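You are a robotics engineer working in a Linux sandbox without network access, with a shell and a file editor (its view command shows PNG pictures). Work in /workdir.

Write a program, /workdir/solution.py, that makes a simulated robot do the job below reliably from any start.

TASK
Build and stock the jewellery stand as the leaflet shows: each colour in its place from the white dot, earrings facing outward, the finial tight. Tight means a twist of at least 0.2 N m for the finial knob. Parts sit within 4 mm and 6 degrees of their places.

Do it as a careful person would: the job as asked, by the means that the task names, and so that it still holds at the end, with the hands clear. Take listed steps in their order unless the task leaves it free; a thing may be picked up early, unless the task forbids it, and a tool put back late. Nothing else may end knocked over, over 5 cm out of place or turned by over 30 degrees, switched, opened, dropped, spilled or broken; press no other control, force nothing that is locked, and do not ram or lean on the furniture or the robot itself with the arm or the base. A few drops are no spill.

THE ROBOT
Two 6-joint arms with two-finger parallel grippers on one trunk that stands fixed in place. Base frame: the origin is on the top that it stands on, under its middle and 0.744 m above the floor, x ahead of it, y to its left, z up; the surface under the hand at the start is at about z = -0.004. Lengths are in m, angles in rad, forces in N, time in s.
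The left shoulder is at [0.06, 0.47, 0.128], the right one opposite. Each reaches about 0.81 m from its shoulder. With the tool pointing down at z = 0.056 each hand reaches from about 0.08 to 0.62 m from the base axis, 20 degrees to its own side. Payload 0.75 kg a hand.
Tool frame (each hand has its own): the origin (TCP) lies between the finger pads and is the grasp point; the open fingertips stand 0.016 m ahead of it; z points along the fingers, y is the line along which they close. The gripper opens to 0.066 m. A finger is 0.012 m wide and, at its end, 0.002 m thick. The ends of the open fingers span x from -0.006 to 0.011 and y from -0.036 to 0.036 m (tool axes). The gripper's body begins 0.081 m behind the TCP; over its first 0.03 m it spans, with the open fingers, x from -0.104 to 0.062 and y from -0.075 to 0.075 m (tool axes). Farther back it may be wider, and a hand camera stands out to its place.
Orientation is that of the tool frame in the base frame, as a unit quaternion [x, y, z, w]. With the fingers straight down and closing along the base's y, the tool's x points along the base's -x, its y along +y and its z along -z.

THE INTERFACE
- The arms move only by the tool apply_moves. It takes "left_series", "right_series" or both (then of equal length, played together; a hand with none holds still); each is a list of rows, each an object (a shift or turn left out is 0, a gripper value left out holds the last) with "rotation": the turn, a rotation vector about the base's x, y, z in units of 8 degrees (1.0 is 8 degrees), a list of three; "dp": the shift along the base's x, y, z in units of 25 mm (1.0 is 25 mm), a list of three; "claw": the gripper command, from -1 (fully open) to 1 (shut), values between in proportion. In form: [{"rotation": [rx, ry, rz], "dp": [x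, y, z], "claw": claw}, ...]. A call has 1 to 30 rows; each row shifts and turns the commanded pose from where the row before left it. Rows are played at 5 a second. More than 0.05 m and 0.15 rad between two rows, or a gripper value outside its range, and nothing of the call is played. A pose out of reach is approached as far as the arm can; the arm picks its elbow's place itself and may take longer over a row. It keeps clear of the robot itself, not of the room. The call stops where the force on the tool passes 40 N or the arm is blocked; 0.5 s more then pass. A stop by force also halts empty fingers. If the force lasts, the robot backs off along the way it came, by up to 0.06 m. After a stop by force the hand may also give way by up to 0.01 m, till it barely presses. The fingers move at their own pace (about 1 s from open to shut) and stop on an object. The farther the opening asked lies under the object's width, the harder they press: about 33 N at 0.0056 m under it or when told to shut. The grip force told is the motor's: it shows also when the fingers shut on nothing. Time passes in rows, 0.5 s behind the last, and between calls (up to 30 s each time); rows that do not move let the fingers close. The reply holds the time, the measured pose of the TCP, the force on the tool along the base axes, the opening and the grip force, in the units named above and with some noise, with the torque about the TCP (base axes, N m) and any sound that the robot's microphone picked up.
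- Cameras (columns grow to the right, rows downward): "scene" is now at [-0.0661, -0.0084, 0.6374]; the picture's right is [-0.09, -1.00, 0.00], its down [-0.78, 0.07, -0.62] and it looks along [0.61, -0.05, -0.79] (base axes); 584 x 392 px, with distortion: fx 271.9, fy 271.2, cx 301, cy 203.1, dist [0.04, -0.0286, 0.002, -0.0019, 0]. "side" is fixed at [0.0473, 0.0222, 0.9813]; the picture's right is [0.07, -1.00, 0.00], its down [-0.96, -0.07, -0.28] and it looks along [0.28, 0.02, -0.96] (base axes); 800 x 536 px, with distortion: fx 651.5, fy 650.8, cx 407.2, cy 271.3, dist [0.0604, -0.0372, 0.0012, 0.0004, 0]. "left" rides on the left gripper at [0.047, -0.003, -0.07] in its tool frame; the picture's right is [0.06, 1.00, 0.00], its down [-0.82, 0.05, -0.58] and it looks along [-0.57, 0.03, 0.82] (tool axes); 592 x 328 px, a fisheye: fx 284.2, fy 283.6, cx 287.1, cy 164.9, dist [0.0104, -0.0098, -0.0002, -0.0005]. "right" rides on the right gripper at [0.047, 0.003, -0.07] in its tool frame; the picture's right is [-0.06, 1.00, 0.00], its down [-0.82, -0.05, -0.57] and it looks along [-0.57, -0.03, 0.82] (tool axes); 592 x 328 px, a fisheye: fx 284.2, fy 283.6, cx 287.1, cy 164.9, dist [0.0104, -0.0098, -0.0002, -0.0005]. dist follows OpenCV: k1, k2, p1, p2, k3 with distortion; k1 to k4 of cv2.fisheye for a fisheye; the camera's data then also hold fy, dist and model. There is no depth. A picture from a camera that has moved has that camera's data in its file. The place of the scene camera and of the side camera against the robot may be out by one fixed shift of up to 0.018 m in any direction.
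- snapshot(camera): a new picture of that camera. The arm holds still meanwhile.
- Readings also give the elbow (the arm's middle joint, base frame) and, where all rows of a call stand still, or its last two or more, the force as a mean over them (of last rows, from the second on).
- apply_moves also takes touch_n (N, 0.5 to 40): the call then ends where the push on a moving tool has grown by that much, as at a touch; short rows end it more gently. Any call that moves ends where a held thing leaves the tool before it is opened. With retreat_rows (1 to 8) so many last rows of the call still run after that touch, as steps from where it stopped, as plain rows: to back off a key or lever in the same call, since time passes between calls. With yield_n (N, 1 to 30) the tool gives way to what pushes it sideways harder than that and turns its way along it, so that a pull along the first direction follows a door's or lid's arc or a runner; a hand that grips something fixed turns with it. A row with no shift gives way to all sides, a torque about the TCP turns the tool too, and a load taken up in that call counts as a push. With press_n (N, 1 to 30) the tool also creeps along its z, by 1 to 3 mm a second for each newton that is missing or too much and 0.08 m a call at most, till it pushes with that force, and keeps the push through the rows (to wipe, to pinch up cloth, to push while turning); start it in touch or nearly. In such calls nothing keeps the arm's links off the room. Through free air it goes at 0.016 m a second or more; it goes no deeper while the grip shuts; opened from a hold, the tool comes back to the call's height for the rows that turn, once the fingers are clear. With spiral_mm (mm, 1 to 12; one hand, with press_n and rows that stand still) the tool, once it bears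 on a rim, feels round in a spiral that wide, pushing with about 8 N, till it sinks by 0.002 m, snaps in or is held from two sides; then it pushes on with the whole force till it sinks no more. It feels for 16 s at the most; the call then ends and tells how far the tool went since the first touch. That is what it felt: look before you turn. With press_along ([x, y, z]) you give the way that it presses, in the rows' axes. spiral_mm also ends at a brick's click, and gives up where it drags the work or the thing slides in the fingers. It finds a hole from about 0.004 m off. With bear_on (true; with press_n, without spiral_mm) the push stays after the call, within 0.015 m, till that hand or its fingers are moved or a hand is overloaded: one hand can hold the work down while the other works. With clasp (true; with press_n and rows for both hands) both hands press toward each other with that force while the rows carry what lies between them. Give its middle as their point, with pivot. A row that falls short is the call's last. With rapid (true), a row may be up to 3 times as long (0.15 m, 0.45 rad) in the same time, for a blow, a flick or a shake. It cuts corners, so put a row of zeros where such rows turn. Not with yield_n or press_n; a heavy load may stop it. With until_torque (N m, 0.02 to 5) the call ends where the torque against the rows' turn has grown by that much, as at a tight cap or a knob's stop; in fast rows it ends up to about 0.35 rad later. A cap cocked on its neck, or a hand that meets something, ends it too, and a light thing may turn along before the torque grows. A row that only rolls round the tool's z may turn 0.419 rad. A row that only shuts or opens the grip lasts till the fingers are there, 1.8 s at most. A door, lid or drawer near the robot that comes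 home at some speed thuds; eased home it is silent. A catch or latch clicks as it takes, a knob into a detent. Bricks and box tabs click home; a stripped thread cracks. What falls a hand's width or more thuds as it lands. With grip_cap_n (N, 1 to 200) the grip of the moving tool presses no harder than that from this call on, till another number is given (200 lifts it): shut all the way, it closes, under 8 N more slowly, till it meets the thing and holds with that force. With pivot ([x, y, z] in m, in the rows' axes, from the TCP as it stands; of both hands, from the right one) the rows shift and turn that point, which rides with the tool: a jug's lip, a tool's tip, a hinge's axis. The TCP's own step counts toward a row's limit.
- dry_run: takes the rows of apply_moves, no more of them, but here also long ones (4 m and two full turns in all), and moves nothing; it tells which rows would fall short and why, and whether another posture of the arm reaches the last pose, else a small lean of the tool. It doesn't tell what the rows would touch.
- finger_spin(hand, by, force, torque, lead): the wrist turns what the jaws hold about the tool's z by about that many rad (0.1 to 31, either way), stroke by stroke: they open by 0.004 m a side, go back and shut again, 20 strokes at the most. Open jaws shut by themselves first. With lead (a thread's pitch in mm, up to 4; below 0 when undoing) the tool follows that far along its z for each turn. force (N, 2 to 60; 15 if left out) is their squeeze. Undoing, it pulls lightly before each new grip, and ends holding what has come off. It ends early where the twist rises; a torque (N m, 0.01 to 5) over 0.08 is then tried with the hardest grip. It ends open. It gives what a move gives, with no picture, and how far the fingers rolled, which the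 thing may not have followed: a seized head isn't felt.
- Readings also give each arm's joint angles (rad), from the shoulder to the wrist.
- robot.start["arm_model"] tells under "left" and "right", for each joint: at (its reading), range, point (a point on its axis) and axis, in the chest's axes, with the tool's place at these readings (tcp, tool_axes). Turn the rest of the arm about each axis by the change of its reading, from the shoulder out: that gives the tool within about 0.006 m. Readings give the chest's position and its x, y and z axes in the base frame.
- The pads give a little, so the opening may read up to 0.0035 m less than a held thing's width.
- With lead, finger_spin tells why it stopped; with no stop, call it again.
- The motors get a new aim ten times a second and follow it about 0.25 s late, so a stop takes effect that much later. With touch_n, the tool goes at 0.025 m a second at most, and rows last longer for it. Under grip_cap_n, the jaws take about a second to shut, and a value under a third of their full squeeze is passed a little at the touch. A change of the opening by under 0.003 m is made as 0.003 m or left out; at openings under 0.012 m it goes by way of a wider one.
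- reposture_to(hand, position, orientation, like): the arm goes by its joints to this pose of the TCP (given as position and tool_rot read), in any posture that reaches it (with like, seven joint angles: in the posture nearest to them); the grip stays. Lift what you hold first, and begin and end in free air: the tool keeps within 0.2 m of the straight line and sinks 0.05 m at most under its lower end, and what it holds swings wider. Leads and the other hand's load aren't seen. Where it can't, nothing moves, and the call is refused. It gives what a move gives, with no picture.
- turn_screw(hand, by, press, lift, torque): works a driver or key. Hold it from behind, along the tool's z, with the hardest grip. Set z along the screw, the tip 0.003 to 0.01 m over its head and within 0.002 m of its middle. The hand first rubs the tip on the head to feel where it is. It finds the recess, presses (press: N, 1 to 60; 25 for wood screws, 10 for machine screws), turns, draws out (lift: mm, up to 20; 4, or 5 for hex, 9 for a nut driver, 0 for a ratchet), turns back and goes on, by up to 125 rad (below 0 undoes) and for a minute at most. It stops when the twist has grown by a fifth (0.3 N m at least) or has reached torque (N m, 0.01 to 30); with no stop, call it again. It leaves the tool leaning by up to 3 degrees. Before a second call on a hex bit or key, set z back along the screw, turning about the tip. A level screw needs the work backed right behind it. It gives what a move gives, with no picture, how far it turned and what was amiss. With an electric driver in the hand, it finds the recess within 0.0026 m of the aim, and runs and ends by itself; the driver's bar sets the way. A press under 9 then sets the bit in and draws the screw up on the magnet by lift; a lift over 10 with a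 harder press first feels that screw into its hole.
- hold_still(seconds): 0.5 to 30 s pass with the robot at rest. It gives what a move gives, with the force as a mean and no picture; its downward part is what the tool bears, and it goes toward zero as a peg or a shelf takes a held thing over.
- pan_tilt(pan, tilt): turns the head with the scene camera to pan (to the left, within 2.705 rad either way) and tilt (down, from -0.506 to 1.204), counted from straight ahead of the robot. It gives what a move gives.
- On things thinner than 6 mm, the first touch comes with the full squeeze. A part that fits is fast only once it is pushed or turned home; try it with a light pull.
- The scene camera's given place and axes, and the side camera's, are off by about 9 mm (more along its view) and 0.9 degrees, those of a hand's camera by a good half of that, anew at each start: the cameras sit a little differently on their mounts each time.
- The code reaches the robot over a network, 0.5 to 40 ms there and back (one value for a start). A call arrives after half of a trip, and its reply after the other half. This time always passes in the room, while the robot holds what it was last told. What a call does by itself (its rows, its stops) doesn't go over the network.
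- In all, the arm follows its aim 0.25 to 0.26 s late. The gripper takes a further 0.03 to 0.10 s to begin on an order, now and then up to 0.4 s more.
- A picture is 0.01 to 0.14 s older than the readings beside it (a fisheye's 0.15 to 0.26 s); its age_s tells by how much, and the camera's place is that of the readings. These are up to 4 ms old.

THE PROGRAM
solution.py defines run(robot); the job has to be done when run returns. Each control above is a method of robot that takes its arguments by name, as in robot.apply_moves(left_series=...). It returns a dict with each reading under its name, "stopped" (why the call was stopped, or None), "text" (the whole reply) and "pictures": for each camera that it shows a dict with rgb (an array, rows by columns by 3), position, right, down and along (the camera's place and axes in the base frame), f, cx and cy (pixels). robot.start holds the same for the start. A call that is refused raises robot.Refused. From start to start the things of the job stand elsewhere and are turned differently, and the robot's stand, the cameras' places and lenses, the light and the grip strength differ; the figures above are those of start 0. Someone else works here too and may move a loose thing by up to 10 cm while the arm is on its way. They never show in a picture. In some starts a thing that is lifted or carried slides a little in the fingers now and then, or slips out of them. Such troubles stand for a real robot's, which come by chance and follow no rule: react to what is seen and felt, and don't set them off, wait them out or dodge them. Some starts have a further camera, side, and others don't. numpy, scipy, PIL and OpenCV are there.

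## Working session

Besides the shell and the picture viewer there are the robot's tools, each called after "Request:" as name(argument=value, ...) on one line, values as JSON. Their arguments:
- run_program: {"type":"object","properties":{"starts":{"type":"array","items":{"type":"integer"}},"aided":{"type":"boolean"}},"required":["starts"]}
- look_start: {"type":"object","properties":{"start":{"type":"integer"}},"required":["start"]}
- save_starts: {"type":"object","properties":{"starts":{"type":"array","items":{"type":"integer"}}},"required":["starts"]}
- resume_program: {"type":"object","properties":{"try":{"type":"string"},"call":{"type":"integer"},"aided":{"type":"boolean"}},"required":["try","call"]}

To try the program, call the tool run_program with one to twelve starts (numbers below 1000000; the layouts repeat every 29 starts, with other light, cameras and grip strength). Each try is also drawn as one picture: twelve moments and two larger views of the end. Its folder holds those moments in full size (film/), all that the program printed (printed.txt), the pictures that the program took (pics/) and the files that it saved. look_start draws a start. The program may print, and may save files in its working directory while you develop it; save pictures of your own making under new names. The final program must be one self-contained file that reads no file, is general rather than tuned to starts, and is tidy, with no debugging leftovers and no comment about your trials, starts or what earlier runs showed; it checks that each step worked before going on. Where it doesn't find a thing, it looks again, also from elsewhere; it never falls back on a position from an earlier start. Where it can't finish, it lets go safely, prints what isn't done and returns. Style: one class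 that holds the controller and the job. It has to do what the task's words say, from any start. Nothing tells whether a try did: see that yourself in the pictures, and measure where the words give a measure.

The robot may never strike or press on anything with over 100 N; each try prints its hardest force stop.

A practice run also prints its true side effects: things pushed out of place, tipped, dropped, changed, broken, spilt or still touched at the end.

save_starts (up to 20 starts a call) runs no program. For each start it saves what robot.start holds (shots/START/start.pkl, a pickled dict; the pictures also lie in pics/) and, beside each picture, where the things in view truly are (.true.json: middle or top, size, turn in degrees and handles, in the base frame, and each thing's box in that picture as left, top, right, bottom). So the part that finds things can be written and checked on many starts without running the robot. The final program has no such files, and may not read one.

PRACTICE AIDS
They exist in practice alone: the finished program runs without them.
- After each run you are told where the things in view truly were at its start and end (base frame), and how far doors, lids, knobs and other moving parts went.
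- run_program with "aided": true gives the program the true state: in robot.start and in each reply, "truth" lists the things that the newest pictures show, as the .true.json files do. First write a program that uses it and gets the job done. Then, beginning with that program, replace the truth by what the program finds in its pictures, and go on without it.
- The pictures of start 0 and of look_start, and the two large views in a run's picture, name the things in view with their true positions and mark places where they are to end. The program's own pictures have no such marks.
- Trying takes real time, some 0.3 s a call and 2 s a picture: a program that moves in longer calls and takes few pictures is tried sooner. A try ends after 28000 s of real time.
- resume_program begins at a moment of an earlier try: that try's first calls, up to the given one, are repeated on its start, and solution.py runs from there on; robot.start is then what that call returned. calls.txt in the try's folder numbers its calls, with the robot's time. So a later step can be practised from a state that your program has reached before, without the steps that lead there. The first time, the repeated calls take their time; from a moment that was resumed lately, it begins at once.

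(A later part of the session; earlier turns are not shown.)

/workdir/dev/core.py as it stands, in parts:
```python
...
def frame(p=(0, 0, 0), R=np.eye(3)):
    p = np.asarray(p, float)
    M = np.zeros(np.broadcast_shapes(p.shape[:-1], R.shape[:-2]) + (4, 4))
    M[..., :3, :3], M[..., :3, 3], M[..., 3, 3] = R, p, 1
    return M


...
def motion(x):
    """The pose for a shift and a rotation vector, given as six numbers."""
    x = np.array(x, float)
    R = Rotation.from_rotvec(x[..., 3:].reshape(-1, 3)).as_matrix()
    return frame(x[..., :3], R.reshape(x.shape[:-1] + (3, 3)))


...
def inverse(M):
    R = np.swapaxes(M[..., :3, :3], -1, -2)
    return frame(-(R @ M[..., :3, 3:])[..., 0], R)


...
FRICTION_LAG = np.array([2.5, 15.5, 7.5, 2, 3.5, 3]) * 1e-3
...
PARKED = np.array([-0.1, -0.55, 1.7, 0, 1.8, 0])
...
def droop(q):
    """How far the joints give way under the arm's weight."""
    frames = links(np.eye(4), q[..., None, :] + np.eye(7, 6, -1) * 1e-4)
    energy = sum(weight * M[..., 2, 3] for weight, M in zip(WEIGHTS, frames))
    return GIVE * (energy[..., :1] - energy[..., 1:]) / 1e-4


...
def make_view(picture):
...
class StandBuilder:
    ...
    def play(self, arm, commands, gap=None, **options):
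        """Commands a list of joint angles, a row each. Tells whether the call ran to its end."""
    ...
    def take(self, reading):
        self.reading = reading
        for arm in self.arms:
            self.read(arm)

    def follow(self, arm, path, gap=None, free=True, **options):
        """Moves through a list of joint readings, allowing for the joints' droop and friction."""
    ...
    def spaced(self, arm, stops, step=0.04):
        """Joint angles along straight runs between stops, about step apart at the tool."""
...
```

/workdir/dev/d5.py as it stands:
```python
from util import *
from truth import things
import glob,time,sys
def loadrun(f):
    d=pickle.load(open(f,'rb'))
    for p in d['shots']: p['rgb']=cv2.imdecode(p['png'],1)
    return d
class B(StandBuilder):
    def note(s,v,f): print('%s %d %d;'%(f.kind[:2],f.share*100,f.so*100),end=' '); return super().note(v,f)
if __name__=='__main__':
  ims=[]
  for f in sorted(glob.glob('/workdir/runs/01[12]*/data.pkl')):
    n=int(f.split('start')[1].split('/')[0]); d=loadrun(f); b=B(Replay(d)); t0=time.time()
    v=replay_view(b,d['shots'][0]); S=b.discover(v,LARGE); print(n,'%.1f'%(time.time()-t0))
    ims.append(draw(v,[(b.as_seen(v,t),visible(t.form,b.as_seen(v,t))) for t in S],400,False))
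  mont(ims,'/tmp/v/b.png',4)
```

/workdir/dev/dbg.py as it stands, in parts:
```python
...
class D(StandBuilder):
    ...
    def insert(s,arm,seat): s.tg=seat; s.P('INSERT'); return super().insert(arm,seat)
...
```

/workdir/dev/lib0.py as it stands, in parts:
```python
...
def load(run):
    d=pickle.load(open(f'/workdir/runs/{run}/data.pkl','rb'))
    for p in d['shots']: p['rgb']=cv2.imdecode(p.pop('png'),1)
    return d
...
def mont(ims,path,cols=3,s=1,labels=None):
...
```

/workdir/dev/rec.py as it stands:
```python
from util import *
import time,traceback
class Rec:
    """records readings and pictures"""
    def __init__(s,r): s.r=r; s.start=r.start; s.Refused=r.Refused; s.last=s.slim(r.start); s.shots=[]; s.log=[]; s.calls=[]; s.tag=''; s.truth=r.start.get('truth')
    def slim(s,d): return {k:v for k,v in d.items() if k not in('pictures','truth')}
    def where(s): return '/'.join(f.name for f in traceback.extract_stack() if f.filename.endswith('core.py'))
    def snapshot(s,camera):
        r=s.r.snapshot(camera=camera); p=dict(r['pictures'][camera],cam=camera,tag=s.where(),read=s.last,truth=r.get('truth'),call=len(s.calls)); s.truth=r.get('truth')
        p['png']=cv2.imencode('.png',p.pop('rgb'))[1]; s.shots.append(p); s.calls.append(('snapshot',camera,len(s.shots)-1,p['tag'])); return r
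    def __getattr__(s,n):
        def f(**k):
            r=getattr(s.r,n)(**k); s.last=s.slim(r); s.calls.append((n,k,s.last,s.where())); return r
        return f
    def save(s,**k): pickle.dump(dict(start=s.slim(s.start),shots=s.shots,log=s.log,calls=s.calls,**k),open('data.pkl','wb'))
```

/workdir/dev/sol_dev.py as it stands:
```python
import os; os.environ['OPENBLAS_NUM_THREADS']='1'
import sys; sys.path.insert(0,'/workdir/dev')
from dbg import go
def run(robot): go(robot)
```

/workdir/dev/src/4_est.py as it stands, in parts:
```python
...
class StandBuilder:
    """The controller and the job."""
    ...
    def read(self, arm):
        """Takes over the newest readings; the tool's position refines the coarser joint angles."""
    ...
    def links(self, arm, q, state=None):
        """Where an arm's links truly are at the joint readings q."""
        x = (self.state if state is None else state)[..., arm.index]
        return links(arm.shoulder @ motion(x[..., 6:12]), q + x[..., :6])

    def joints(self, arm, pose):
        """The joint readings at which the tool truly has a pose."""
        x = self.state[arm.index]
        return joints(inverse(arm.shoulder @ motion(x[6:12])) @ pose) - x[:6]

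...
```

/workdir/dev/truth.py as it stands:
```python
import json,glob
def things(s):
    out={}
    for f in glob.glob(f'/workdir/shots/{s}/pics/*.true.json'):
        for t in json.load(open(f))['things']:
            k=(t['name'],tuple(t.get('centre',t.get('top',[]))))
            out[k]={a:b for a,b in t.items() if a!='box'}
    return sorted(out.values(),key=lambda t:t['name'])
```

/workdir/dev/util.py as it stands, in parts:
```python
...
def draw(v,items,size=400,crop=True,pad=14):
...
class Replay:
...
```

View /workdir/runs/015_start0/film.png

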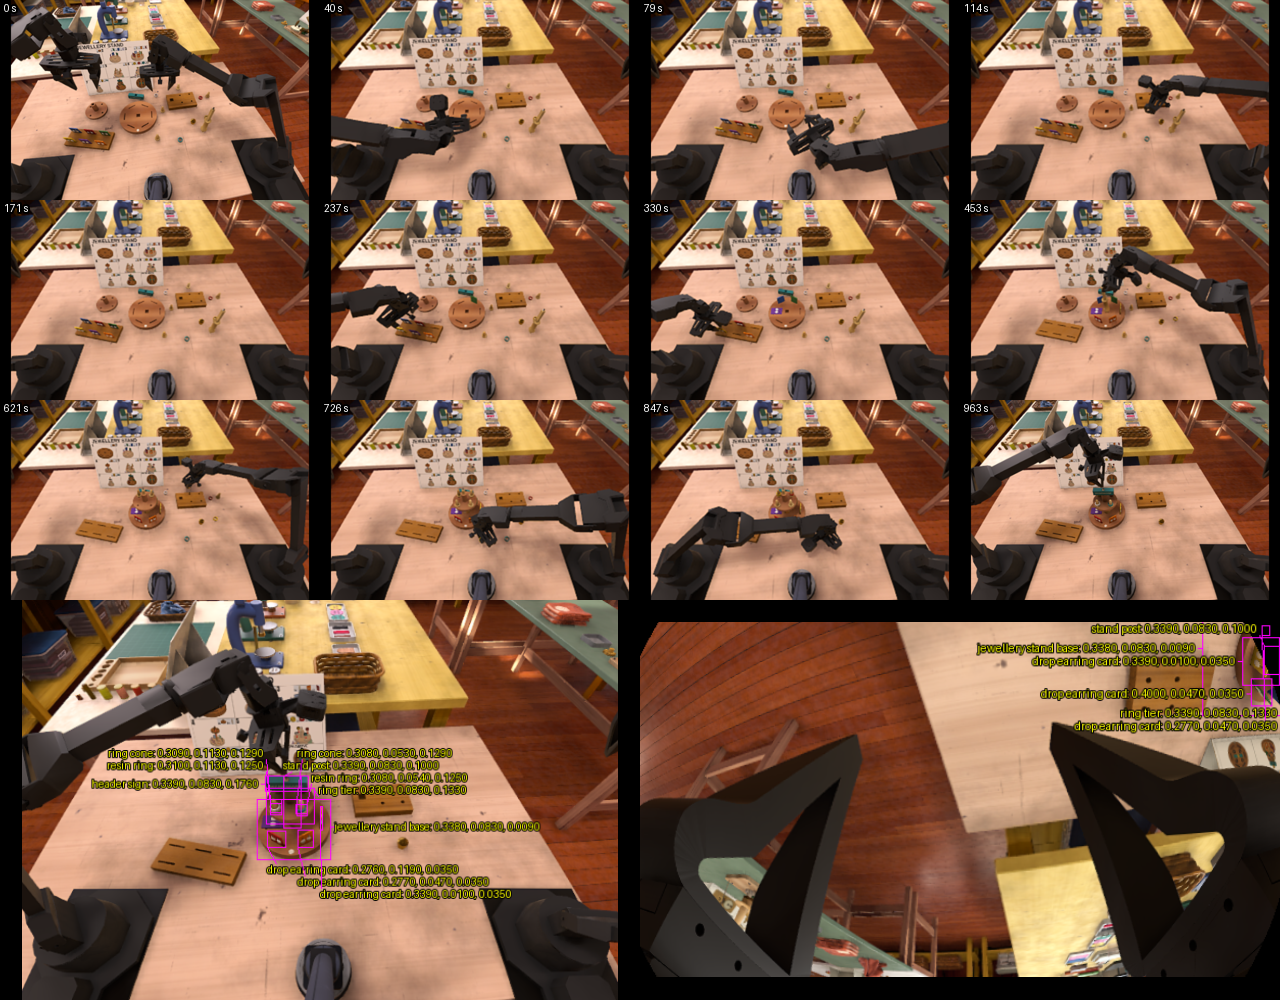

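```bash
cd /workdir; python - <<'E'
import re
for n in (0,21):
    L=open(f'/workdir/runs/015_start{n}/log.txt').read().split('PICK')[1:]
    for blk in L:
        l=blk.split('\n'); ins=blk.split('INSERT')[1]
        print(l[0],'slides',ins.count('slide'),'shares',' '.join(x for x in re.findall(r'see (\w\w)\w* 0.(\d\d)',blk) for x in [''.join(x)])[:110])
E
grep -A75 "PICK card yellow" runs/015_start21/log.txt | cut -c1-130 | head -60
```

```text
 card green left tilt -0 slides 12 shares ca81 ca80 ca77 ba80 ca51 ba76 ca56 ca74 ca85
 card blue left tilt -0 slides 13 shares ca76 ca65 ca71 ba77 ca72 ba78 ca75 ca75 ca82
 card purple left tilt -0 slides 13 shares ca72 ca76 ca54 ba68 ca80 ba24 ca77 ca06 ca83
 card yellow left tilt -0 slides 12 shares ca88 ca67 ca65 ba65 ca56 ba72 ca52 ca53 ca71
 card orange left tilt -0 slides 12 shares ca78 ca64 ca70 ba74 ca46 ba59 ca44 ca83 ca70
 card red left tilt -0 slides 10 shares ca78 ca78 ca79 ba69 ca47 ba53 ca56 ca58 po70
 post None right tilt 30 slides 12 shares po61 po58 po60 ba64 po71 ba71 po68 po72 ti81
 tier None left tilt 10 slides 9 shares ti65 ti51 ti56 po00 ti72 po00 ti70 ti67
 cone None left tilt -10 slides 12 shares co50 co63 co62 ti78 co78 ti68 co71 co58
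 cone None left tilt -0 slides 12 shares co47 co49 co53 ti46 co57 ti58 co57 co58
 cone None right tilt -20 slides 11 shares co63 co62 co72 ti62 co75 ti67 co76 co66
 cone None right tilt 40 slides 12 shares co62 co62 co56 ti63 co66 ti67 co66 co69
 ring yellow right tilt -0 slides 12 shares ri68 ri65 ri68 ri62 ri62 ri76
 ring yellow left tilt -0 slides 10 shares ri68 ri46 ri34 ti61 ri63 ti54 ri65 ri49
 ring red right tilt 20 slides 12 shares ri91 ri91 ri85 ti73 ri78 ti68 ri76 ri47
 ring teal left tilt 10 slides 12 shares ri69 ri64 ri62 ti58 ri67 ti60 ri67 ri66
 ring white left tilt 20 slides 11 shares ri82 ri63 ri60 ti67 ri75 ti44 ri80 ri37 si92
 sign None left tilt -10 slides 9 shares si86 si84 si74 po00 si86 po00 si84 si82
 card green left tilt -0 slides 16 shares ca83 ca78 ca80 ba86 ca55 ba79 ca47 ca76 ca89
 card blue left tilt -0 slides 13 shares ca86 ca78 ca81 ba83 ca71 ba75 ca66 ca78 ca84
 card purple left tilt -10 slides 18 shares ca82 ca76 ca70 ba84 ca77 ba78 ca76 ca82 ca91
 card yellow left tilt -0 slides 142 shares ca91 ca74 ca66 ba77 ca62 ba59 ca59 ba75 ca45 ba58 ca65 ba73 ca39 ba74 ca57 ba76 ca59 ba63 ca51
193 t338 PICK card yellow left tilt -0
195 t343   see card 0.91 len241 sur1.1  [0.  0.3 0.3 0.6 0.2 0.1] #62
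196 t344   slide  [0. 0. 1.] F [ 1. -0.  4.] o16.6 
197 t345   slide  [-0.   0.1  0.9] F [ 1. -0.  3.] o16.6 
198 t346   slide  [ 0.   0.6 -0.3] F [1. 0. 3.] o16.6 
199 t346   see card 0.74 len198 sur1.3  [ 0.   0.2  0.  -0.1 -0.  -0. ] #63
200 t348   slide  [ 0.3 -0.2  0.4] F [ 0. -1.  3.] o16.6 
201 t348   see card 0.66 len236 sur0.2  [ 0. -0.  0.  0.  0. -0.] #64
202 t348   fingers 5.0 33.1
203 t351   slide  [-0.9 -0.6  0.8] F [ 0. -1. -4.] o5.0 
203 t351 INSERT
205 t355   see base 0.77 len504 sur0.9  [-0.1  0.5  0.2  0.   0.1 -0.1] #65
205 t355   see card 0.62 len217 sur3.8  [-5.  -1.9 -0.  -2.9  4.4 -0.3] #65
206 t357   slide  [-0.5 -0.2  2.5] F [-0. -1.  3.] o5.0 rel [-0.6 -0.4 21.8] tilt 0.3
207 t358   slide  [0.2 0.1 1.6] F [ 1. -2.  2.] o5.0 rel [ 0.1 -0.2 21. ] tilt 0.3
208 t358   slide  [-0.   0.1  0.3] F [ 0. -0.  2.] o5.0 rel [-0.2  0.1 19.6] tilt 0.2
209 t358   see base 0.59 len510 sur2.0  [ 0.1 -0.3  0.5 -0.   0.1  0.1] #66
209 t358   see card 0.59 len222 sur1.8  [-0.3 -0.8 -0.2 -0.7  0.3  0.1] #66
210 t360   slide  [-1.4  0.1 -1.2] F [ 2. -5.  1.] o5.0 rel [-1.5  0.6 16.1] tilt 0.4
211 t360   slide  [-0.9 -0.1 -2.2] F [ 3. -7.  0.] o5.0 rel [-1.   0.  15.2] tilt 0.1
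212 t361   slide  [-0.3  0.4 -1. ] F [ 1. -2. -2.] o5.0 rel [-0.4  0.3 16.4] tilt 0.2
213 t362   slide  [-0.4  0.9 -0.8] F [ 1. -0. -3.] o5.0 rel [-0.7  1.1 16.5] tilt 0.3
214 t364   slide  [ 0.8 -1.6  6. ] F [-1. -1.  8.] o5.0 rel [ 0.9 -2.1 13.4] tilt 0.6
215 t365   slide  [ 0.3 -0.6 -0.7] F [-0.  0. -4.] o5.0 rel [ 1.2 -2.8 16.7] tilt 0.7
216 t366   slide  [ 1.6 -0.9  0. ] F [ 1. -3. -3.] o5.0 rel [ 1.8 -1.3 17.4] tilt 0.4
217 t367   slide  [ 0.7 -0.3  0.1] F [ 4. -5. -1.] o5.0 rel [ 1.  -0.2 17.5] tilt 0.2
218 t368   slide  [-0.9 -0.1 -0.7] F [ 3. -7. -0.] o5.0 rel [-1.  -0.  16.7] tilt 0.2
219 t369   slide  [-0.8  0.1 -0.6] F [ 1. -3. -2.] o5.0 rel [-0.9  0.1 16.8] tilt 0.2
220 t370   slide  [ 0.1 -1.5  5.8] F [ 0. -2.  8.] o5.0 rel [ 0.5 -2.3 13.2] tilt 0.8
221 t371   slide  [ 0.6 -0.6 -0.8] F [ 0.  2. -4.] o5.0 rel [ 1.1 -2.8 16.4] tilt 0.8
222 t372   slide  [ 0.  -0.5  1.1] F [-1.  1. -4.] o5.0 rel [-0.4 -0.1 18.5] tilt 0.1
223 t373   slide  [ 0.3 -0.9  1.1] F [ 2. -5.  1.] o5.0 rel [ 0.1 -0.7 18.5] tilt 0.2
224 t374   slide  [ 0.7 -0.6  1.2] F [ 3. -5.  0.] o5.0 rel [ 0.5 -0.3 18.6] tilt 0.2
225 t375   slide  [-0.  -0.1  0. ] F [ 2. -4.  1.] o5.0 rel [-0.4  0.3 17.4] tilt 0.1
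226 t377   slide  [ 0.2 -1.6  5.6] F [ 1. -2.  8.] o5.0 rel [-0.1 -2.1 13. ] tilt 0.9
227 t378   slide  [0.6 0.3 0.1] F [ 0.  1. -4.] o5.0 rel [ 0.2 -1.5 17. ] tilt 0.6
228 t379   slide  [1.1 0.3 1.4] F [-3.  4. -1.] o5.0 rel [ 1.2 -0.6 18.8] tilt 0.2
229 t380   slide  [0.8 0.1 1.8] F [-1.  2.  1.] o5.0 rel [ 1.  -0.7 19.2] tilt 0.2
230 t381   slide  [-0.1  0.5  0. ] F [ 1. -1.  3.] o5.0 rel [ 0.  -0.3 17.4] tilt 0.1
231 t383   slide  [-0.7 -1.1  3.6] F [-1.  3.  6.] o5.0 rel [-0.3 -2.5 11. ] tilt 0.6
232 t384   slide  [-0.4  0.4 -1. ] F [-1.  2. -3.] o5.0 rel [-0.9 -2.  14. ] tilt 0.5
233 t384   see base 0.75 len490 sur1.8  [-0.1 -0.2  0.4  0.   0.1  0. ] #67
233 t384   see card 0.45 len142 sur0.4 BAD [ 0.   0.1  0.1  0.1 -0.1  0.1] #67
234 t385   slide  [-0.6  0.2 -3.2] F [-1.  1. -3.] o5.0 rel [-0.1  1.1 14.1] tilt 0.2
235 t386   slide  [ 0.6  0.6 -1.6] F [-1.  1. -4.] o5.0 rel [ 1.1  1.8 15.8] tilt 0.3
236 t387   slide  [ 0.2  0.4 -1.5] F [ 2. -3. -2.] o5.0 rel [ 0.7  1.5 15.9] tilt 0.3
237 t388   slide  [ 0.2  0.4 -1.5] F [ 2. -4. -1.] o5.0 rel [ 0.7  1.5 15.9] tilt 0.3
238 t389   slide  [-0.5 -1.7  6. ] F [-0. -1.  6.] o5.0 rel [ 0.1 -1.8 13.4] tilt 0.8
239 t390   slide  [-0.8  0.6 -2.1] F [-0. -0. -3.] o5.0 rel [-1.1 -1.1 15.2] tilt 0.8
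240 t391   slide  [ 0.4  0.2 -0.3] F [-0.  1. -3.] o5.0 rel [-0.9 -0.3 17. ] tilt 0.4
241 t393   slide  [-0.5 -1.8  5.2] F [-1.  0.  7.] o5.0 rel [-1.2 -3.  12.6] tilt 1.1
242 t394   slide  [-0.8  0.4 -1.3] F [ 0.  0. -4.] o5.0 rel [-1.9 -2.5 15.3] tilt 1.1
243 t395   slide  [-0.4  0.5  1.6] F [-3.  7. -1.] o5.0 rel [ 0.7 -0.4 19. ] tilt 0.3
244 t396   slide  [-0.5  0.5  1. ] F [-3.  6. -0.] o5.0 rel [ 0.6 -0.3 18.4] tilt 0.2
245 t397   slide  [-0.  -0.2  0.6] F [-4.  5. -1.] o5.0 rel [ 1.1 -1.  18. ] tilt 0.2
246 t398   slide  [ 0.8 -2.1  5.1] F [ 0. -3.  8.] o5.0 rel [ 2.1 -3.3 12.4] tilt 0.6
247 t399   slide  [ 0.8 -1.4  0.5] F [ 1. -3. -2.] o5.0 rel [ 2.7 -4.6 16.9] tilt 0.4
248 t401   slide  [ 0.2 -0.  -1.6] F [ 3. -6. -0.] o5.0 rel [-0.2  1.4 15.7] tilt 0.2
249 t402   slide  [-0.2  0.7 -1.6] F [ 4. -6.  0.] o5.0 rel [-0.6  2.2 15.7] tilt 0.2
250 t402   slide  [0.1 0.4 0.1] F [-0.  1. -4.] o5.0 rel [-0.4  2.  17.4] tilt 0.3
```

```bash
cd /workdir/dev && cat > sh.py <<'E'
"""sh.py run start shots... : pictures with fits (suffix f = full frame)"""
from d5 import *
d=pickle.load(open(glob.glob('/workdir/runs/%s_start%s*/data.pkl'%(sys.argv[1],sys.argv[2]))[0],'rb')); ims=[]
for a in sys.argv[3:]:
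    p=d['shots'][int(a.strip('fl'))]; p['rgb']=cv2.imdecode(p['png'],1); v=make_view(p); v.rgb=p['rgb']; F=[(f[1],f[2]) for f in p.get('fits',[])]
    if a[-1]=='l': F=F[-1:]
    ims.append(draw(v,F or [(np.eye(4),np.zeros((0,8)))],480 if a[-1]=='f' else 360,a[-1]!='f',25))
mont(ims,'/tmp/v/b.png',min(len(ims),3 if any(a[-1]=='f' for a in sys.argv[3:]) else 4))
E
python sh.py 015 21 62l 63l 64l 65l 66l 67l 70l 72l; python - <<'E'
import pickle
d=pickle.load(open('/workdir/runs/015_start21/data.pkl','rb'))
for k in range(62,73):
    print(k,[(t['centre'],t['yaw'],t['tilt'],t['foot_top_z']) for t in d['shots'][k]['truth'] if 'card' in t['name'] and t['centre'][2]>.04],d['shots'][k]['read']['left_position'])
print(d['shots'][66]['truth'][0])
E
```

```text
62 [] [0.2252, 0.3473, 0.0957]
63 [] [0.2259, 0.3454, 0.0786]
64 [] [0.226, 0.3444, 0.0627]
65 [([0.262, 0.082, 0.074], -178.0, 1, [0.045, 0.103])] [0.2632, 0.0842, 0.1024]
66 [([0.26, 0.082, 0.057], -178.0, 6, [0.027, 0.088])] [0.263, 0.0867, 0.0856]
67 [([0.259, 0.08, 0.052], -178.0, 6, [0.022, 0.082])] [0.2621, 0.0853, 0.0803]
68 [([0.262, 0.079, 0.055], -178.0, 6, [0.025, 0.085])] [0.2641, 0.0845, 0.083]
69 [([0.261, 0.079, 0.052], -178.0, 7, [0.022, 0.082])] [0.2639, 0.0852, 0.0805]
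70 [([0.258, 0.082, 0.056], -178.0, 7, [0.026, 0.086])] [0.2611, 0.0877, 0.085]
71 [([0.262, 0.079, 0.054], -179.0, 8, [0.024, 0.084])] [0.2645, 0.0851, 0.083]
72 [([0.258, 0.081, 0.056], -178.0, 8, [0.025, 0.086])] [0.2611, 0.0876, 0.0848]
{'name': 'jewellery stand base', 'centre': [0.266, 0.014, 0.012], 'size': [0.187, 0.187, 0.025], 'yaw': 92.0, 'tilt': 0, 'foot_top_z': [-0.001, 0.024]}
```

View /tmp/v/b.png

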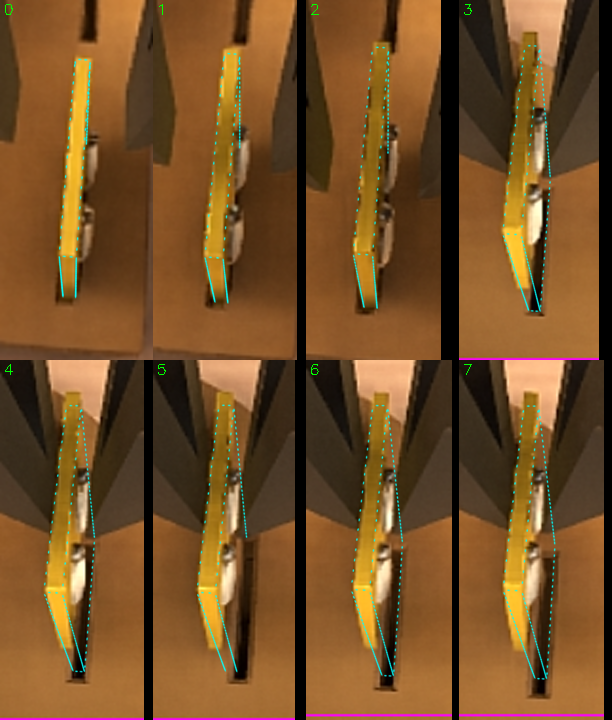

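```bash
cd /workdir && for n in 0 21; do grep -A14 PICK runs/015_start$n/log.txt | grep -E "PICK|fingers" | awk '{printf "%s %s ", $4, ($3=="PICK"?"":";")}'; echo; done; awk '/PICK card blue/,/PICK card purple/' runs/015_start0/log.txt | cut -d' ' -f3- | tail -22;  awk '/PICK post/,/PICK cone/' runs/015_start0/log.txt | cut -d' ' -f3- | grep -E "rel|see|PICK"
```

```text
card  5.0 ; card  5.0 ; card  2.5 ; card  5.0 ; card  5.0 ; card  5.0 ; post  10.4 ; tier  24.1 ; cone  13.7 ; cone  13.7 ; cone  13.7 ; cone  13.7 ; ring  22.0 ; ring  22.0 ; ring  22.0 ; ring  22.0 ; ring  21.6 ; sign  20.5 ; 
card  5.0 ; card  5.0 ; card  5.0 ; card  5.0 ; 
INSERT
  see base 0.77 len650 sur0.9  [-0.2 -0.5 -0.1 -0.1  0.  -0.1] #48
  see card 0.72 len240 sur3.0  [ 0.2  1.5 -0.1  0.1 -0.   0.2] #48
  slide  [ 0.1 -0.1  0.9] F [1. 0. 2.] o5.0 rel [ 0.   0.  20.7] tilt 0.2
  slide  [-0.3 -0.4  0.9] F [-0.  2.  1.] o5.0 rel [-0.4 -0.3 20.7] tilt 0.2
  slide  [-1.  -0.5  0.2] F [ 2. -3.  1.] o5.0 rel [-1.3 -0.4 20. ] tilt 0.3
  slide  [-0.6  1.2 -1.1] F [ 4. -3.  1.] o5.0 rel [-0.7  1.5 18.7] tilt 0.4
  see base 0.78 len600 sur1.1  [-0.2  0.  -0.1 -0.  -0.   0. ] #49
  see card 0.75 len250 sur0.7  [ 0.3  0.4  0.   0.4 -0.4 -0.1] #49
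  slide  [ 0.1  0.5 -1.3] F [ 4. -5. -1.] o5.0 rel [-0.4  0.6 16.5] tilt 0.5
  slide  [ 0.1  0.5 -1.3] F [ 5. -6. -0.] o5.0 rel [-0.4  0.6 16.5] tilt 0.5
  slide  [ 0.3  0.4 -0.9] F [ 5. -6. -0.] o5.0 rel [ 0.4  0.5 16.9] tilt 0.1
  slide  [-0.3 -0.7 -0.5] F [-0.  0. -2.] o5.0 rel [-0.2 -0.7 17.3] tilt 0.1
  slide  [ 0.2 -0.6  2.9] F [ 1. -0.  4.] o5.0 rel [ 0.6 -1.1 10.6] tilt 0.6
  slide  [0.4 0.3 9.3] F [-1.  4. 10.] o5.0 rel [ 1.3 -1.2  6.3] tilt 0.9
  slide  [-0.3 -1.4  7.5] F [-0. -0. 10.] o5.0 rel [ 1.6 -3.3 -0.5] tilt 1.8
  slide  [-0.1 -0.1  0.1] F [-3.  1.  8.] o5.0 rel [ 1.5 -3.4 -0.4] tilt 1.8
  fingers 17.3 0.1
  slide  [ 1.  -0.6 -1.1] F [ 0. -0. -3.] o17.3 
  see card 0.75 len195 sur2.5  [-0.4 -0.3  0.7  1.9 -1.2 -0.4] #50
  see card 0.82 len183 sur4.0  [ 0.1 -1.7  0.7  0.6  0.  -0.2] #51
PICK card purple left tilt -0
PICK post None right tilt 30
  see post 0.61 len284 sur2.3  [ 1.  -0.1 -0.3  0.2  0.1 -0.7] #80
  see post 0.58 len296 sur1.2  [ 0.3 -0.1 -0.1  0.1 -0.  -0.3] #81
  see post 0.60 len365 sur1.0  [ 0.1  0.1 -0.2 -0.   0.1  0.1] #82
  see base 0.64 len396 sur1.2  [ 0.6  1.7  0.3  0.1  0.  -0.1] #83
  see post 0.71 len124 sur1.3  [ 1.6  0.3  0.   0.1 -0.7 -0.1] #83
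  slide  [0.7 1.2 0.6] F [-0. -0.  2.] o10.4 rel [ 0.6  1.3 23.3] tilt 0.1
  slide  [ 1.9  1.  -2. ] F [6. 8. 3.] o10.4 rel [ 2.1  0.8 20.7] tilt 0.0
  slide  [ 1.5  0.4 -6.4] F [5. 6. 0.] o10.4 rel [ 1.1 -1.2 16.2] tilt 0.5
  slide  [-1.3 -0.3 -4.1] F [ 7. 11.  3.] o10.4 rel [-2.5 -1.4 18.6] tilt 0.5
  see base 0.71 len493 sur0.6  [ 0.1  0.  -0.1 -0.  -0.  -0. ] #84
  see post 0.68 len138 sur0.8  [ 0.6 -0.   0.2  0.1 -0.3 -0. ] #84
  slide  [-1.7 -0.1 -1.8] F [ 2.  1. -0.] o10.4 rel [-2.  -1.  18.9] tilt 0.3
  slide  [ 0.3 -0.   1.2] F [-2. -5. -3.] o10.4 rel [ 0.5  0.3 22. ] tilt 0.1
  slide  [0.5 0.3 1.5] F [ 1.  2. -1.] o10.4 rel [ 0.4  0.9 22.2] tilt 0.3
  slide  [ 0.4 -0.2 -2.5] F [ 0.  0. -2.] o10.4 rel [ 0.5 -0.5 18.2] tilt 0.0
  slide  [ 0.7 -0.4  2.7] F [6. 9. 3.] o10.4 rel [ 1.7 -0.2 13.5] tilt 0.3
  slide  [-0.3 -0.3  3. ] F [6. 8. 2.] o10.4 rel [ 1.4 -0.5  0. ] tilt 0.3
  slide  [-0.1 -0.2 -0.1] F [ 7. 11.  2.] o10.4 rel [ 1.3 -0.8 -0.1] tilt 0.3
  see post 0.72 len271 sur0.6  [ 0.3  0.  -0.  -0.1  0.2 -0.1] #85
  see tier 0.81 len636 sur1.7  [-1.8 -2.  -0.1  0.   0.1  0.1] #86
PICK tier None left tilt 10
  see tier 0.65 len843 sur4.8  [1.2 1.3 0.5 0.2 0.2 0.1] #87
  see tier 0.51 len891 sur2.2  [-0.2  0.1  0.4 -0.  -0.2  0. ] #88
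  see tier 0.56 len960 sur2.4  [-0.   0.1  0.6 -0.  -0.1 -0. ] #89
  see post 0.00 len0 sur0.0 BAD [0. 0. 0. 0. 0. 0.] #90
  see tier 0.72 len759 sur1.4  [ 0.3  0.   1.   0.1 -0.2  0.2] #90
  slide  [ 0.1 -0.8 -4. ] F [ 5. -6.  2.] o24.1 rel [-0.4 -0.4 87.5] tilt 0.9
  slide  [ 0.2 -0.8 -4. ] F [ 3. -4.  0.] o24.1 rel [-0.2 -0.4 87.5] tilt 0.8
  slide  [ 0.9  0.3 -1.6] F [ 3. -5.  1.] o24.1 rel [ 0.9  0.6 89.9] tilt 0.6
  slide  [ 0.1 -0.2 -1.2] F [ 4. -5.  1.] o24.1 rel [ 0.  -0.  90.3] tilt 0.5
  see post 0.00 len0 sur0.0 BAD [0. 0. 0. 0. 0. 0.] #91
  see tier 0.70 len760 sur1.5  [ 0.4  0.2 -0.   0.  -0.2 -0. ] #91
  slide  [0.2 0.2 0.4] F [ 5. -6.  2.] o24.1 rel [-0.   0.4 90. ] tilt 0.5
  slide  [0.8 0.1 1.7] F [ 5. -6.  2.] o24.1 rel [ 1.1 -0.2 81.3] tilt 0.0
  slide  [-1.2  0.3  3.4] F [ 0. -2.  2.] o24.1 rel [-0.1  0.2  0.4] tilt 0.2
  slide  [ 0.1 -0.1 -0.1] F [-0.  0. -1.] o24.1 rel [0.  0.1 0.3] tilt 0.2
  see tier 0.67 len644 sur1.9  [ 1.3  0.2 -1.7  0.  -0.  -0.4] #92
PICK cone None left tilt -10
```

```bash
cd /workdir/dev && cat > f1.py <<'E'
from d5 import *
def series(d,name):
    b=StandBuilder(Replay(d)); a=[x for x in b.arms if x.name==name][0]; M=links(a.shoulder,a.command)[-1]; out=[]
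    for c in d['calls']:
        if c[0]!='apply_moves' or name+'_series' not in c[1]: continue
        q0=a.q; P=[]
        for r in c[1][name+'_series']:
            M=frame(M[:3,3]+np.array(r['dp'])*.025,Rotation.from_rotvec(np.array(r['rotation'])*8*DEG).as_matrix()@M[:3,:3]); P.append(M)
        b.take(c[2]); out.append((np.array(P),q0,a.q,c[3],c[2]))
        if c[2]['stopped'] or 'out of reach' in c[2]['text']: break
    return a,out
if __name__=='__main__':
  from scipy.optimize import least_squares
  for f in sorted(glob.glob('/workdir/runs/01[45]_*/data.pkl')):
    d=pickle.load(open(f,'rb'))
    for name in('left','right'):
        a,S=series(d,name); S=[s for s in S if 'travel' in s[3]]
        if len(S)<20: continue
        M=np.array([s[0][-1] for s in S]); Mp=np.array([s[0][max(-3,-len(s[0]))] for s in S]); Q=np.array([s[2] for s in S]); I=inverse(a.shoulder)
        dq=joints(I@M)-joints(I@Mp); G=droop(Q); lag=np.clip(dq/.002,-1,1)
        def res(x): return ((joints(I@frame(M[:,:3,3]+x[:3],M[:,:3,:3]@motion(x[:6])[:3,:3]))-Q+G*x[6:12]-lag*x[12:18])*1e3)
        r=least_squares(lambda x:np.r_[res(x).ravel(),x[6:12]-1],np.r_[np.zeros(6),np.ones(6),FRICTION_LAG],loss='soft_l1')
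        print(f.split('/')[3][4:],name[0],len(S),'off',(r.x[:3]*1e3).round(1),'g',r.x[7:11].round(2),'fr',(r.x[12:]*1e3).round(1),'sd',res(r.x).std(0).round(1))
E
OPENBLAS_NUM_THREADS=1 python f1.py
```

```text
start11 l 34 off [ 0.3 -0.5 -0.1] g [0.72 1.38 0.76 1.85] fr [ 2.4 13.8  8.5  3.4  2.2  2.5] sd [4.  3.7 5.  3.1 3.2 5.1]
start11 r 21 off [ 0.4  0.5 -4.4] g [0.75 0.64 0.7  0.06] fr [ 2.6 15.2  6.4  2.8  2.5  0.7] sd [3.6 4.8 7.6 3.  4.8 5.7]
start14 l 24 off [ 0.6  0.5 -1. ] g [0.94 0.99 0.52 1.01] fr [ 3.1 15.   5.3  2.6  4.   1.5] sd [5.3 6.6 4.9 3.1 3.6 6.6]
start14 r 31 off [ 0.6  1.4 -3.3] g [0.86 1.43 2.1  1.59] fr [ 3.5 14.8  6.3  0.7  3.2  0.2] sd [4.9 5.7 6.7 3.  4.2 5.3]
start2 l 28 off [ 0.4 -0.1 -2. ] g [0.95 1.31 0.99 0.85] fr [ 3.4 15.2  5.9  2.1  2.9  3.9] sd [5.8 6.  6.3 5.1 4.6 7.7]
start2 r 29 off [ 0.5 -0.3 -2.7] g [1.08 0.99 0.8  1.05] fr [-0.2 14.3  5.4  3.8  0.2  5.3] sd [5.  6.2 5.7 4.9 5.  8. ]
start4 l 35 off [ 0.2 -1.  -1.1] g [0.89 1.4  1.25 1.3 ] fr [ 2.4 14.1  7.5  1.4  2.9  3.4] sd [3.2 7.2 6.2 2.9 4.6 4.3]
start4 r 31 off [-1.2  0.2 -2.4] g [1.08 1.15 1.33 0.31] fr [ 2.4 15.3 11.4  2.2  2.7  2.7] sd [4.3 5.  6.4 2.9 4.9 6.2]
start7 l 21 off [ 0.3  1.  -1.8] g [0.87 0.92 0.99 1.13] fr [ 3.5 16.2  8.4  2.   3.3  1.1] sd [6.  5.6 5.6 2.1 3.8 6.4]
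start7 r 20 off [ 0.1  1.3 -3.8] g [0.84 1.27 0.9  0.82] fr [ 2.9 16.2  7.   2.1  3.7  2.3] sd [3.3 6.5 5.1 2.9 3.6 4.4]
start0 l 65 off [ 2.4 -1.  -1. ] g [0.66 1.35 1.91 1.35] fr [3.2 9.  6.7 2.5 7.2 2.1] sd [ 7.1  7.9 11.6  3.7  8.3  6.9]
start0 r 47 off [ 0.1 -0.1 -3.3] g [0.93 0.98 0.85 2.37] fr [ 3.5 17.9  5.3  1.7  2.3  2.9] sd [ 4.5  7.  10.   5.6  6.1  7. ]
start21 l 37 off [ 0.1  0.1 -1.3] g [ 0.95  0.99  1.11 -0.05] fr [ 2.8 14.7  9.2  2.7  4.9  2.3] sd [3.  5.4 6.4 2.9 4.8 4. ]
start21 r 21 off [ 0.2  0.5 -2.3] g [ 0.93  1.3   1.02 -0.95] fr [ 2.2 13.2  8.7  2.   4.4  2.9] sd [3.5 5.2 7.7 2.6 4.9 4. ]
```

```bash
cd /workdir/dev && cat > f2.py <<'E'
from f1 import *
d=pickle.load(open('/workdir/runs/015_start0/data.pkl','rb'))
a,S=series(d,'right'); I=inverse(a.shoulder)@frame((0,0,-.0033)); k=[i for i,s in enumerate(S) if 'pick' in s[3]][0]; last=None
for P,q0,q,w,r in S[k:k+42]:
    c=joints(I@P[-1]); c=c+droop(q)
    if last is not None: print('%-16s'%'/'.join(w.split('/')[2:4]),len(P),'dc',((c-last)*1e3).round(0)[[0,1,2,4]],'dq',((q-q0)*1e3).round(0)[[0,1,2,4]],'c-q',((c-q)*1e3).round(0))
    last=c
E
OPENBLAS_NUM_THREADS=1 python f2.py
```

```text
pick/settle      6 dc [ -2.  11.  89. -80.] dq [ -2.  17.  71. -81.] c-q [  3.   3.  14.  -2. -11.  -0.]
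pick/settle      2 dc [  3. -34.   1.  -0.] dq [  2. -13.   3.  -3.] c-q [  4. -19.  12.  -3.  -9.  -1.]
pick/settle      2 dc [-1. 33. -1.  4.] dq [ 1. 10.  1.  1.] c-q [ 2.  4. 10. -3. -6.  5.]
pick/settle      2 dc [ -2. -33.  -4.   2.] dq [ -3. -11.   2.   3.] c-q [  4. -18.   4.  -6.  -8.   4.]
pick/settle      6 dc [  2.  52.  72. -84.] dq [  1.  29.  62. -77.] c-q [  5.   5.  14.  -5. -14.  -1.]
pick/fingers     1 dc [ 0. -0. -0. -0.] dq [ 2.  0.  1. -1.] c-q [  3.   5.  12.  -5. -13.  -3.]
pick/slide       13 dc [   2.  -63. -150.  154.] dq [   1.  -37. -131.  142.] c-q [  4. -22.  -7.  -7.  -2.   2.]
insert/travel    14 dc [  476.  1116. -1482.    73.] dq [  477.  1053. -1454.    51.] c-q [  3.  42. -36.  -7.  20.   8.]
insert/settle    7 dc [-13. -17. 140. -97.] dq [-11.  13.  83. -65.] c-q [  1.  12.  21. -11. -11.   3.]
insert/settle    2 dc [  2. -36.   9.  -5.] dq [-0. -1.  9. -9.] c-q [  4. -23.  22. -11.  -7.   7.]
insert/settle    2 dc [ 2. -4.  5. -1.] dq [ 1. -0. 13. -5.] c-q [  5. -27.  14.  -6.  -3.   4.]
insert/settle    3 dc [ 1. -4. -4.  6.] dq [ 1. -8.  8.  2.] c-q [  5. -22.   2. -10.   1.   3.]
insert/settle    2 dc [ -4.  10. -12.  -2.] dq [ 0.  1. -1.  1.] c-q [  1. -13.  -9.  -8.  -2.   4.]
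insert/settle    2 dc [-2.  3. -2. -2.] dq [-3.  1. -9.  1.] c-q [  1. -10.  -2.  -8.  -5.   6.]
insert/settle    2 dc [ 1. -3. 17. -3.] dq [ 0. -1.  1. -3.] c-q [  2. -13.  14.  -8.  -5.  -1.]
insert/settle    2 dc [1. 2. 2. 1.] dq [-0. -0. 12. -5.] c-q [  3. -11.   4.  -8.   1.   3.]
insert/slide     5 dc [  1. -19.  46. -37.] dq [  0. -10.  34. -28.] c-q [  4. -20.  15.  -5.  -8.   2.]
insert/slide     7 dc [ -1. -11.  66. -55.] dq [ -0.  -9.  61. -49.] c-q [  3. -22.  20.  -8. -14.   0.]
insert/let_go    2 dc [ -0.   0. -10.  11.] dq [-0. -1.  2. -0.] c-q [  3. -21.   8.  -8.  -3.   1.]
insert/let_go    1 dc [0. 0. 0. 0.] dq [-0. -0.  0. -2.] c-q [  3. -21.   7.  -8.  -2.   1.]
insert/let_go    9 dc [   0.   90. -284.  207.] dq [  -0.   64. -304.  222.] c-q [  3.   5.  27. -10. -16.  -1.]
find/confirm     22 dc [-1098. -1299.  1147.   339.] dq [-1073. -1267.  1150.   332.] c-q [-21. -26.  25.   5.  -9. -20.]
find/<genexpr>   16 dc [1008.  815.   16. -922.] dq [ 986.  773.   39. -918.] c-q [  1.  16.   2.  10. -14. -12.]
pick/travel      17 dc [-999. -816.  -33.  919.] dq [-983. -789.  -25.  909.] c-q [-15. -10.  -6.  10.  -4.  -8.]
find/<genexpr>   14 dc [ 621.  967. -216. -827.] dq [ 605.  943. -221. -823.] c-q [  1.  13.  -1.  11.  -8. -10.]
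pick/travel      3 dc [  46.  189. -192.   -9.] dq [  43.  189. -198.   -5.] c-q [  4.  14.   5.   3. -12.  -0.]
pick/settle      5 dc [  0.  23.  51. -56.] dq [  3.  19.  44. -61.] c-q [ 2. 17. 12.  8. -7. -6.]
pick/settle      2 dc [ -0.   1. -10.   9.] dq [-0.  2.  0.  2.] c-q [  1.  16.   2.  10.   0. -10.]
pick/settle      5 dc [  1.  28.  35. -61.] dq [  1.  25.  22. -53.] c-q [  1.  19.  15.  11.  -8. -16.]
pick/settle      2 dc [-1.  1.  1. -0.] dq [-0.  6.  1.  6.] c-q [  0.  14.  15.  11. -14. -10.]
pick/settle      2 dc [ -1. -28.   1.  -2.] dq [-0.  0.  1. -4.] c-q [ -0. -14.  16.  11. -13. -10.]
pick/settle      2 dc [-0. -6.  1. -1.] dq [ 1.  0. -0. -0.] c-q [ -1. -20.  17.   6. -14.  -6.]
pick/fingers     1 dc [ 0. -0.  0.  0.] dq [-1. -1.  2. -3.] c-q [ -0. -19.  15.   9. -10.  -6.]
pick/slide       12 dc [ -0. -53. -72. 116.] dq [ -0. -49. -54. 110.] c-q [ -0. -23.  -3.   7.  -4. -10.]
insert/travel    14 dc [ 556.   39. -380.  374.] dq [ 562.  -11. -379.  380.] c-q [ -6.  27.  -4.   9. -10. -10.]
insert/settle    7 dc [-18.   9. 100. -89.] dq [-16.  19.  78. -84.] c-q [ -9.  16.  18.  10. -15. -14.]
insert/settle    2 dc [ -1. -14.   2.  -0.] dq [-2. -0.  4. -2.] c-q [ -8.   3.  16.   9. -13. -13.]
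insert/settle    2 dc [ -0. -13.  -1.   4.] dq [ 1. -0.  3.  4.] c-q [ -8. -10.  12.  10. -12. -13.]
insert/settle    2 dc [ -0.  -7. -14.  -4.] dq [-1.  1.  0. -6.] c-q [ -7. -18.  -2.   9. -10. -12.]
insert/settle    2 dc [-0. -3. 22. -8.] dq [-1. -1.  4. -7.] c-q [ -7. -20.  16.  11. -11. -10.]
insert/settle    2 dc [ 1. -2.  1.  4.] dq [-0. -0.  7. -1.] c-q [ -6. -21.   9.   8.  -7.  -6.]
```

```bash
cd /workdir && cat > solution.py <<'E'
import os; os.environ['OPENBLAS_NUM_THREADS']='1'
import sys; sys.path.insert(0,'/workdir/dev')
from rec import *
def run(robot):
    b=StandBuilder(robot); rng=np.random.default_rng(1)
    for a in b.arms: b.follow(a,b.spaced(a,[a.q,a.q-[0,.25,0,0,0,0],PARKED*a.signs]))
    a=b.arms[0]; out=[]
    def watch(tag):
        L=[a.q]
        for k in range(4): b.take(robot.hold_still(seconds=.5)); L.append(a.q)
        out.append((tag,a.command.copy(),np.array(L)))
    for q in ([-.9,.55,.7,.1,1.7,.3],[-.5,-.2,1.6,-.2,1.6,-.3],[-1,.2,1.1,0,1.8,0]):
        b.play(a,b.spaced(a,[a.command,np.array(q)])); watch('travel')
        for k in range(22):
            s=rng.choice([-1,1],6)*(FRICTION_LAG*2+rng.random(6)*.01)*(k<14)+(k>=14)*rng.normal(size=6)*.003
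            b.play(a,[a.command+s]); watch('step')
    pickle.dump(out,open('o.pkl','wb'))
E
```

```text
(no output)
```

Request:
run_program(starts=[0], aided=true)

```text
start 0: the program ran to its end; ended at 349 s after 347 calls; force stops 0; side effects: none; picture: runs/016_start0/film.png
truly, at the start (base frame, m): jewellery stand base middle [0.338, 0.083, 0.009], turned -90.0 degrees; stand post middle [0.233, -0.242, 0.094], turned -75.0 degrees; ring tier middle [0.404, 0.314, 0.026], turned -77.0 degrees; header sign middle [0.481, 0.101, 0.009], turned -103.0 degrees; ring cone middle [0.363, -0.048, 0.021], turned 22.0 degrees; resin ring middle [0.485, -0.017, 0.001], turned -90.0 degrees; ring cone middle [0.206, -0.01, 0.021], turned -127.0 degrees; resin ring middle [0.191, -0.118, 0.001], turned 15.0 degrees; ring cone middle [0.526, -0.158, 0.021], turned 12.0 degrees; resin ring middle [0.443, -0.282, 0.001], turned -88.0 degrees; ring cone middle [0.445, -0.323, 0.021], turned -83.0 degrees; resin ring middle [0.303, -0.28, 0.001], turned 171.0 degrees; drop earring card middle [0.255, 0.302, 0.03], turned -101.0 degrees; drop earring card middle [0.195, 0.242, 0.03], turned -101.0 degrees; drop earring card middle [0.223, 0.38, 0.03], turned -101.0 degrees; drop earring card middle [0.241, 0.233, 0.03], turned -101.0 degrees
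truly, at the end (base frame, m): jewellery stand base middle [0.338, 0.083, 0.009], turned -90.0 degrees; stand post middle [0.233, -0.242, 0.094], turned -75.0 degrees; ring tier middle [0.404, 0.314, 0.026], turned -77.0 degrees; header sign middle [0.481, 0.101, 0.009], turned -103.0 degrees; ring cone middle [0.363, -0.048, 0.021], turned 22.0 degrees; resin ring middle [0.485, -0.017, 0.001], turned -90.0 degrees; ring cone middle [0.206, -0.01, 0.021], turned -127.0 degrees; resin ring middle [0.191, -0.118, 0.001], turned 15.0 degrees; ring cone middle [0.526, -0.158, 0.021], turned 12.0 degrees; resin ring middle [0.443, -0.282, 0.001], turned -88.0 degrees; ring cone middle [0.445, -0.323, 0.021], turned -83.0 degrees; resin ring middle [0.303, -0.28, 0.001], turned 171.0 degrees; drop earring card middle [0.255, 0.302, 0.03], turned -101.0 degrees; drop earring card middle [0.195, 0.242, 0.03], turned -101.0 degrees; drop earring card middle [0.223, 0.38, 0.03], turned -101.0 degrees; drop earring card middle [0.241, 0.233, 0.03], turned -101.0 degrees
```

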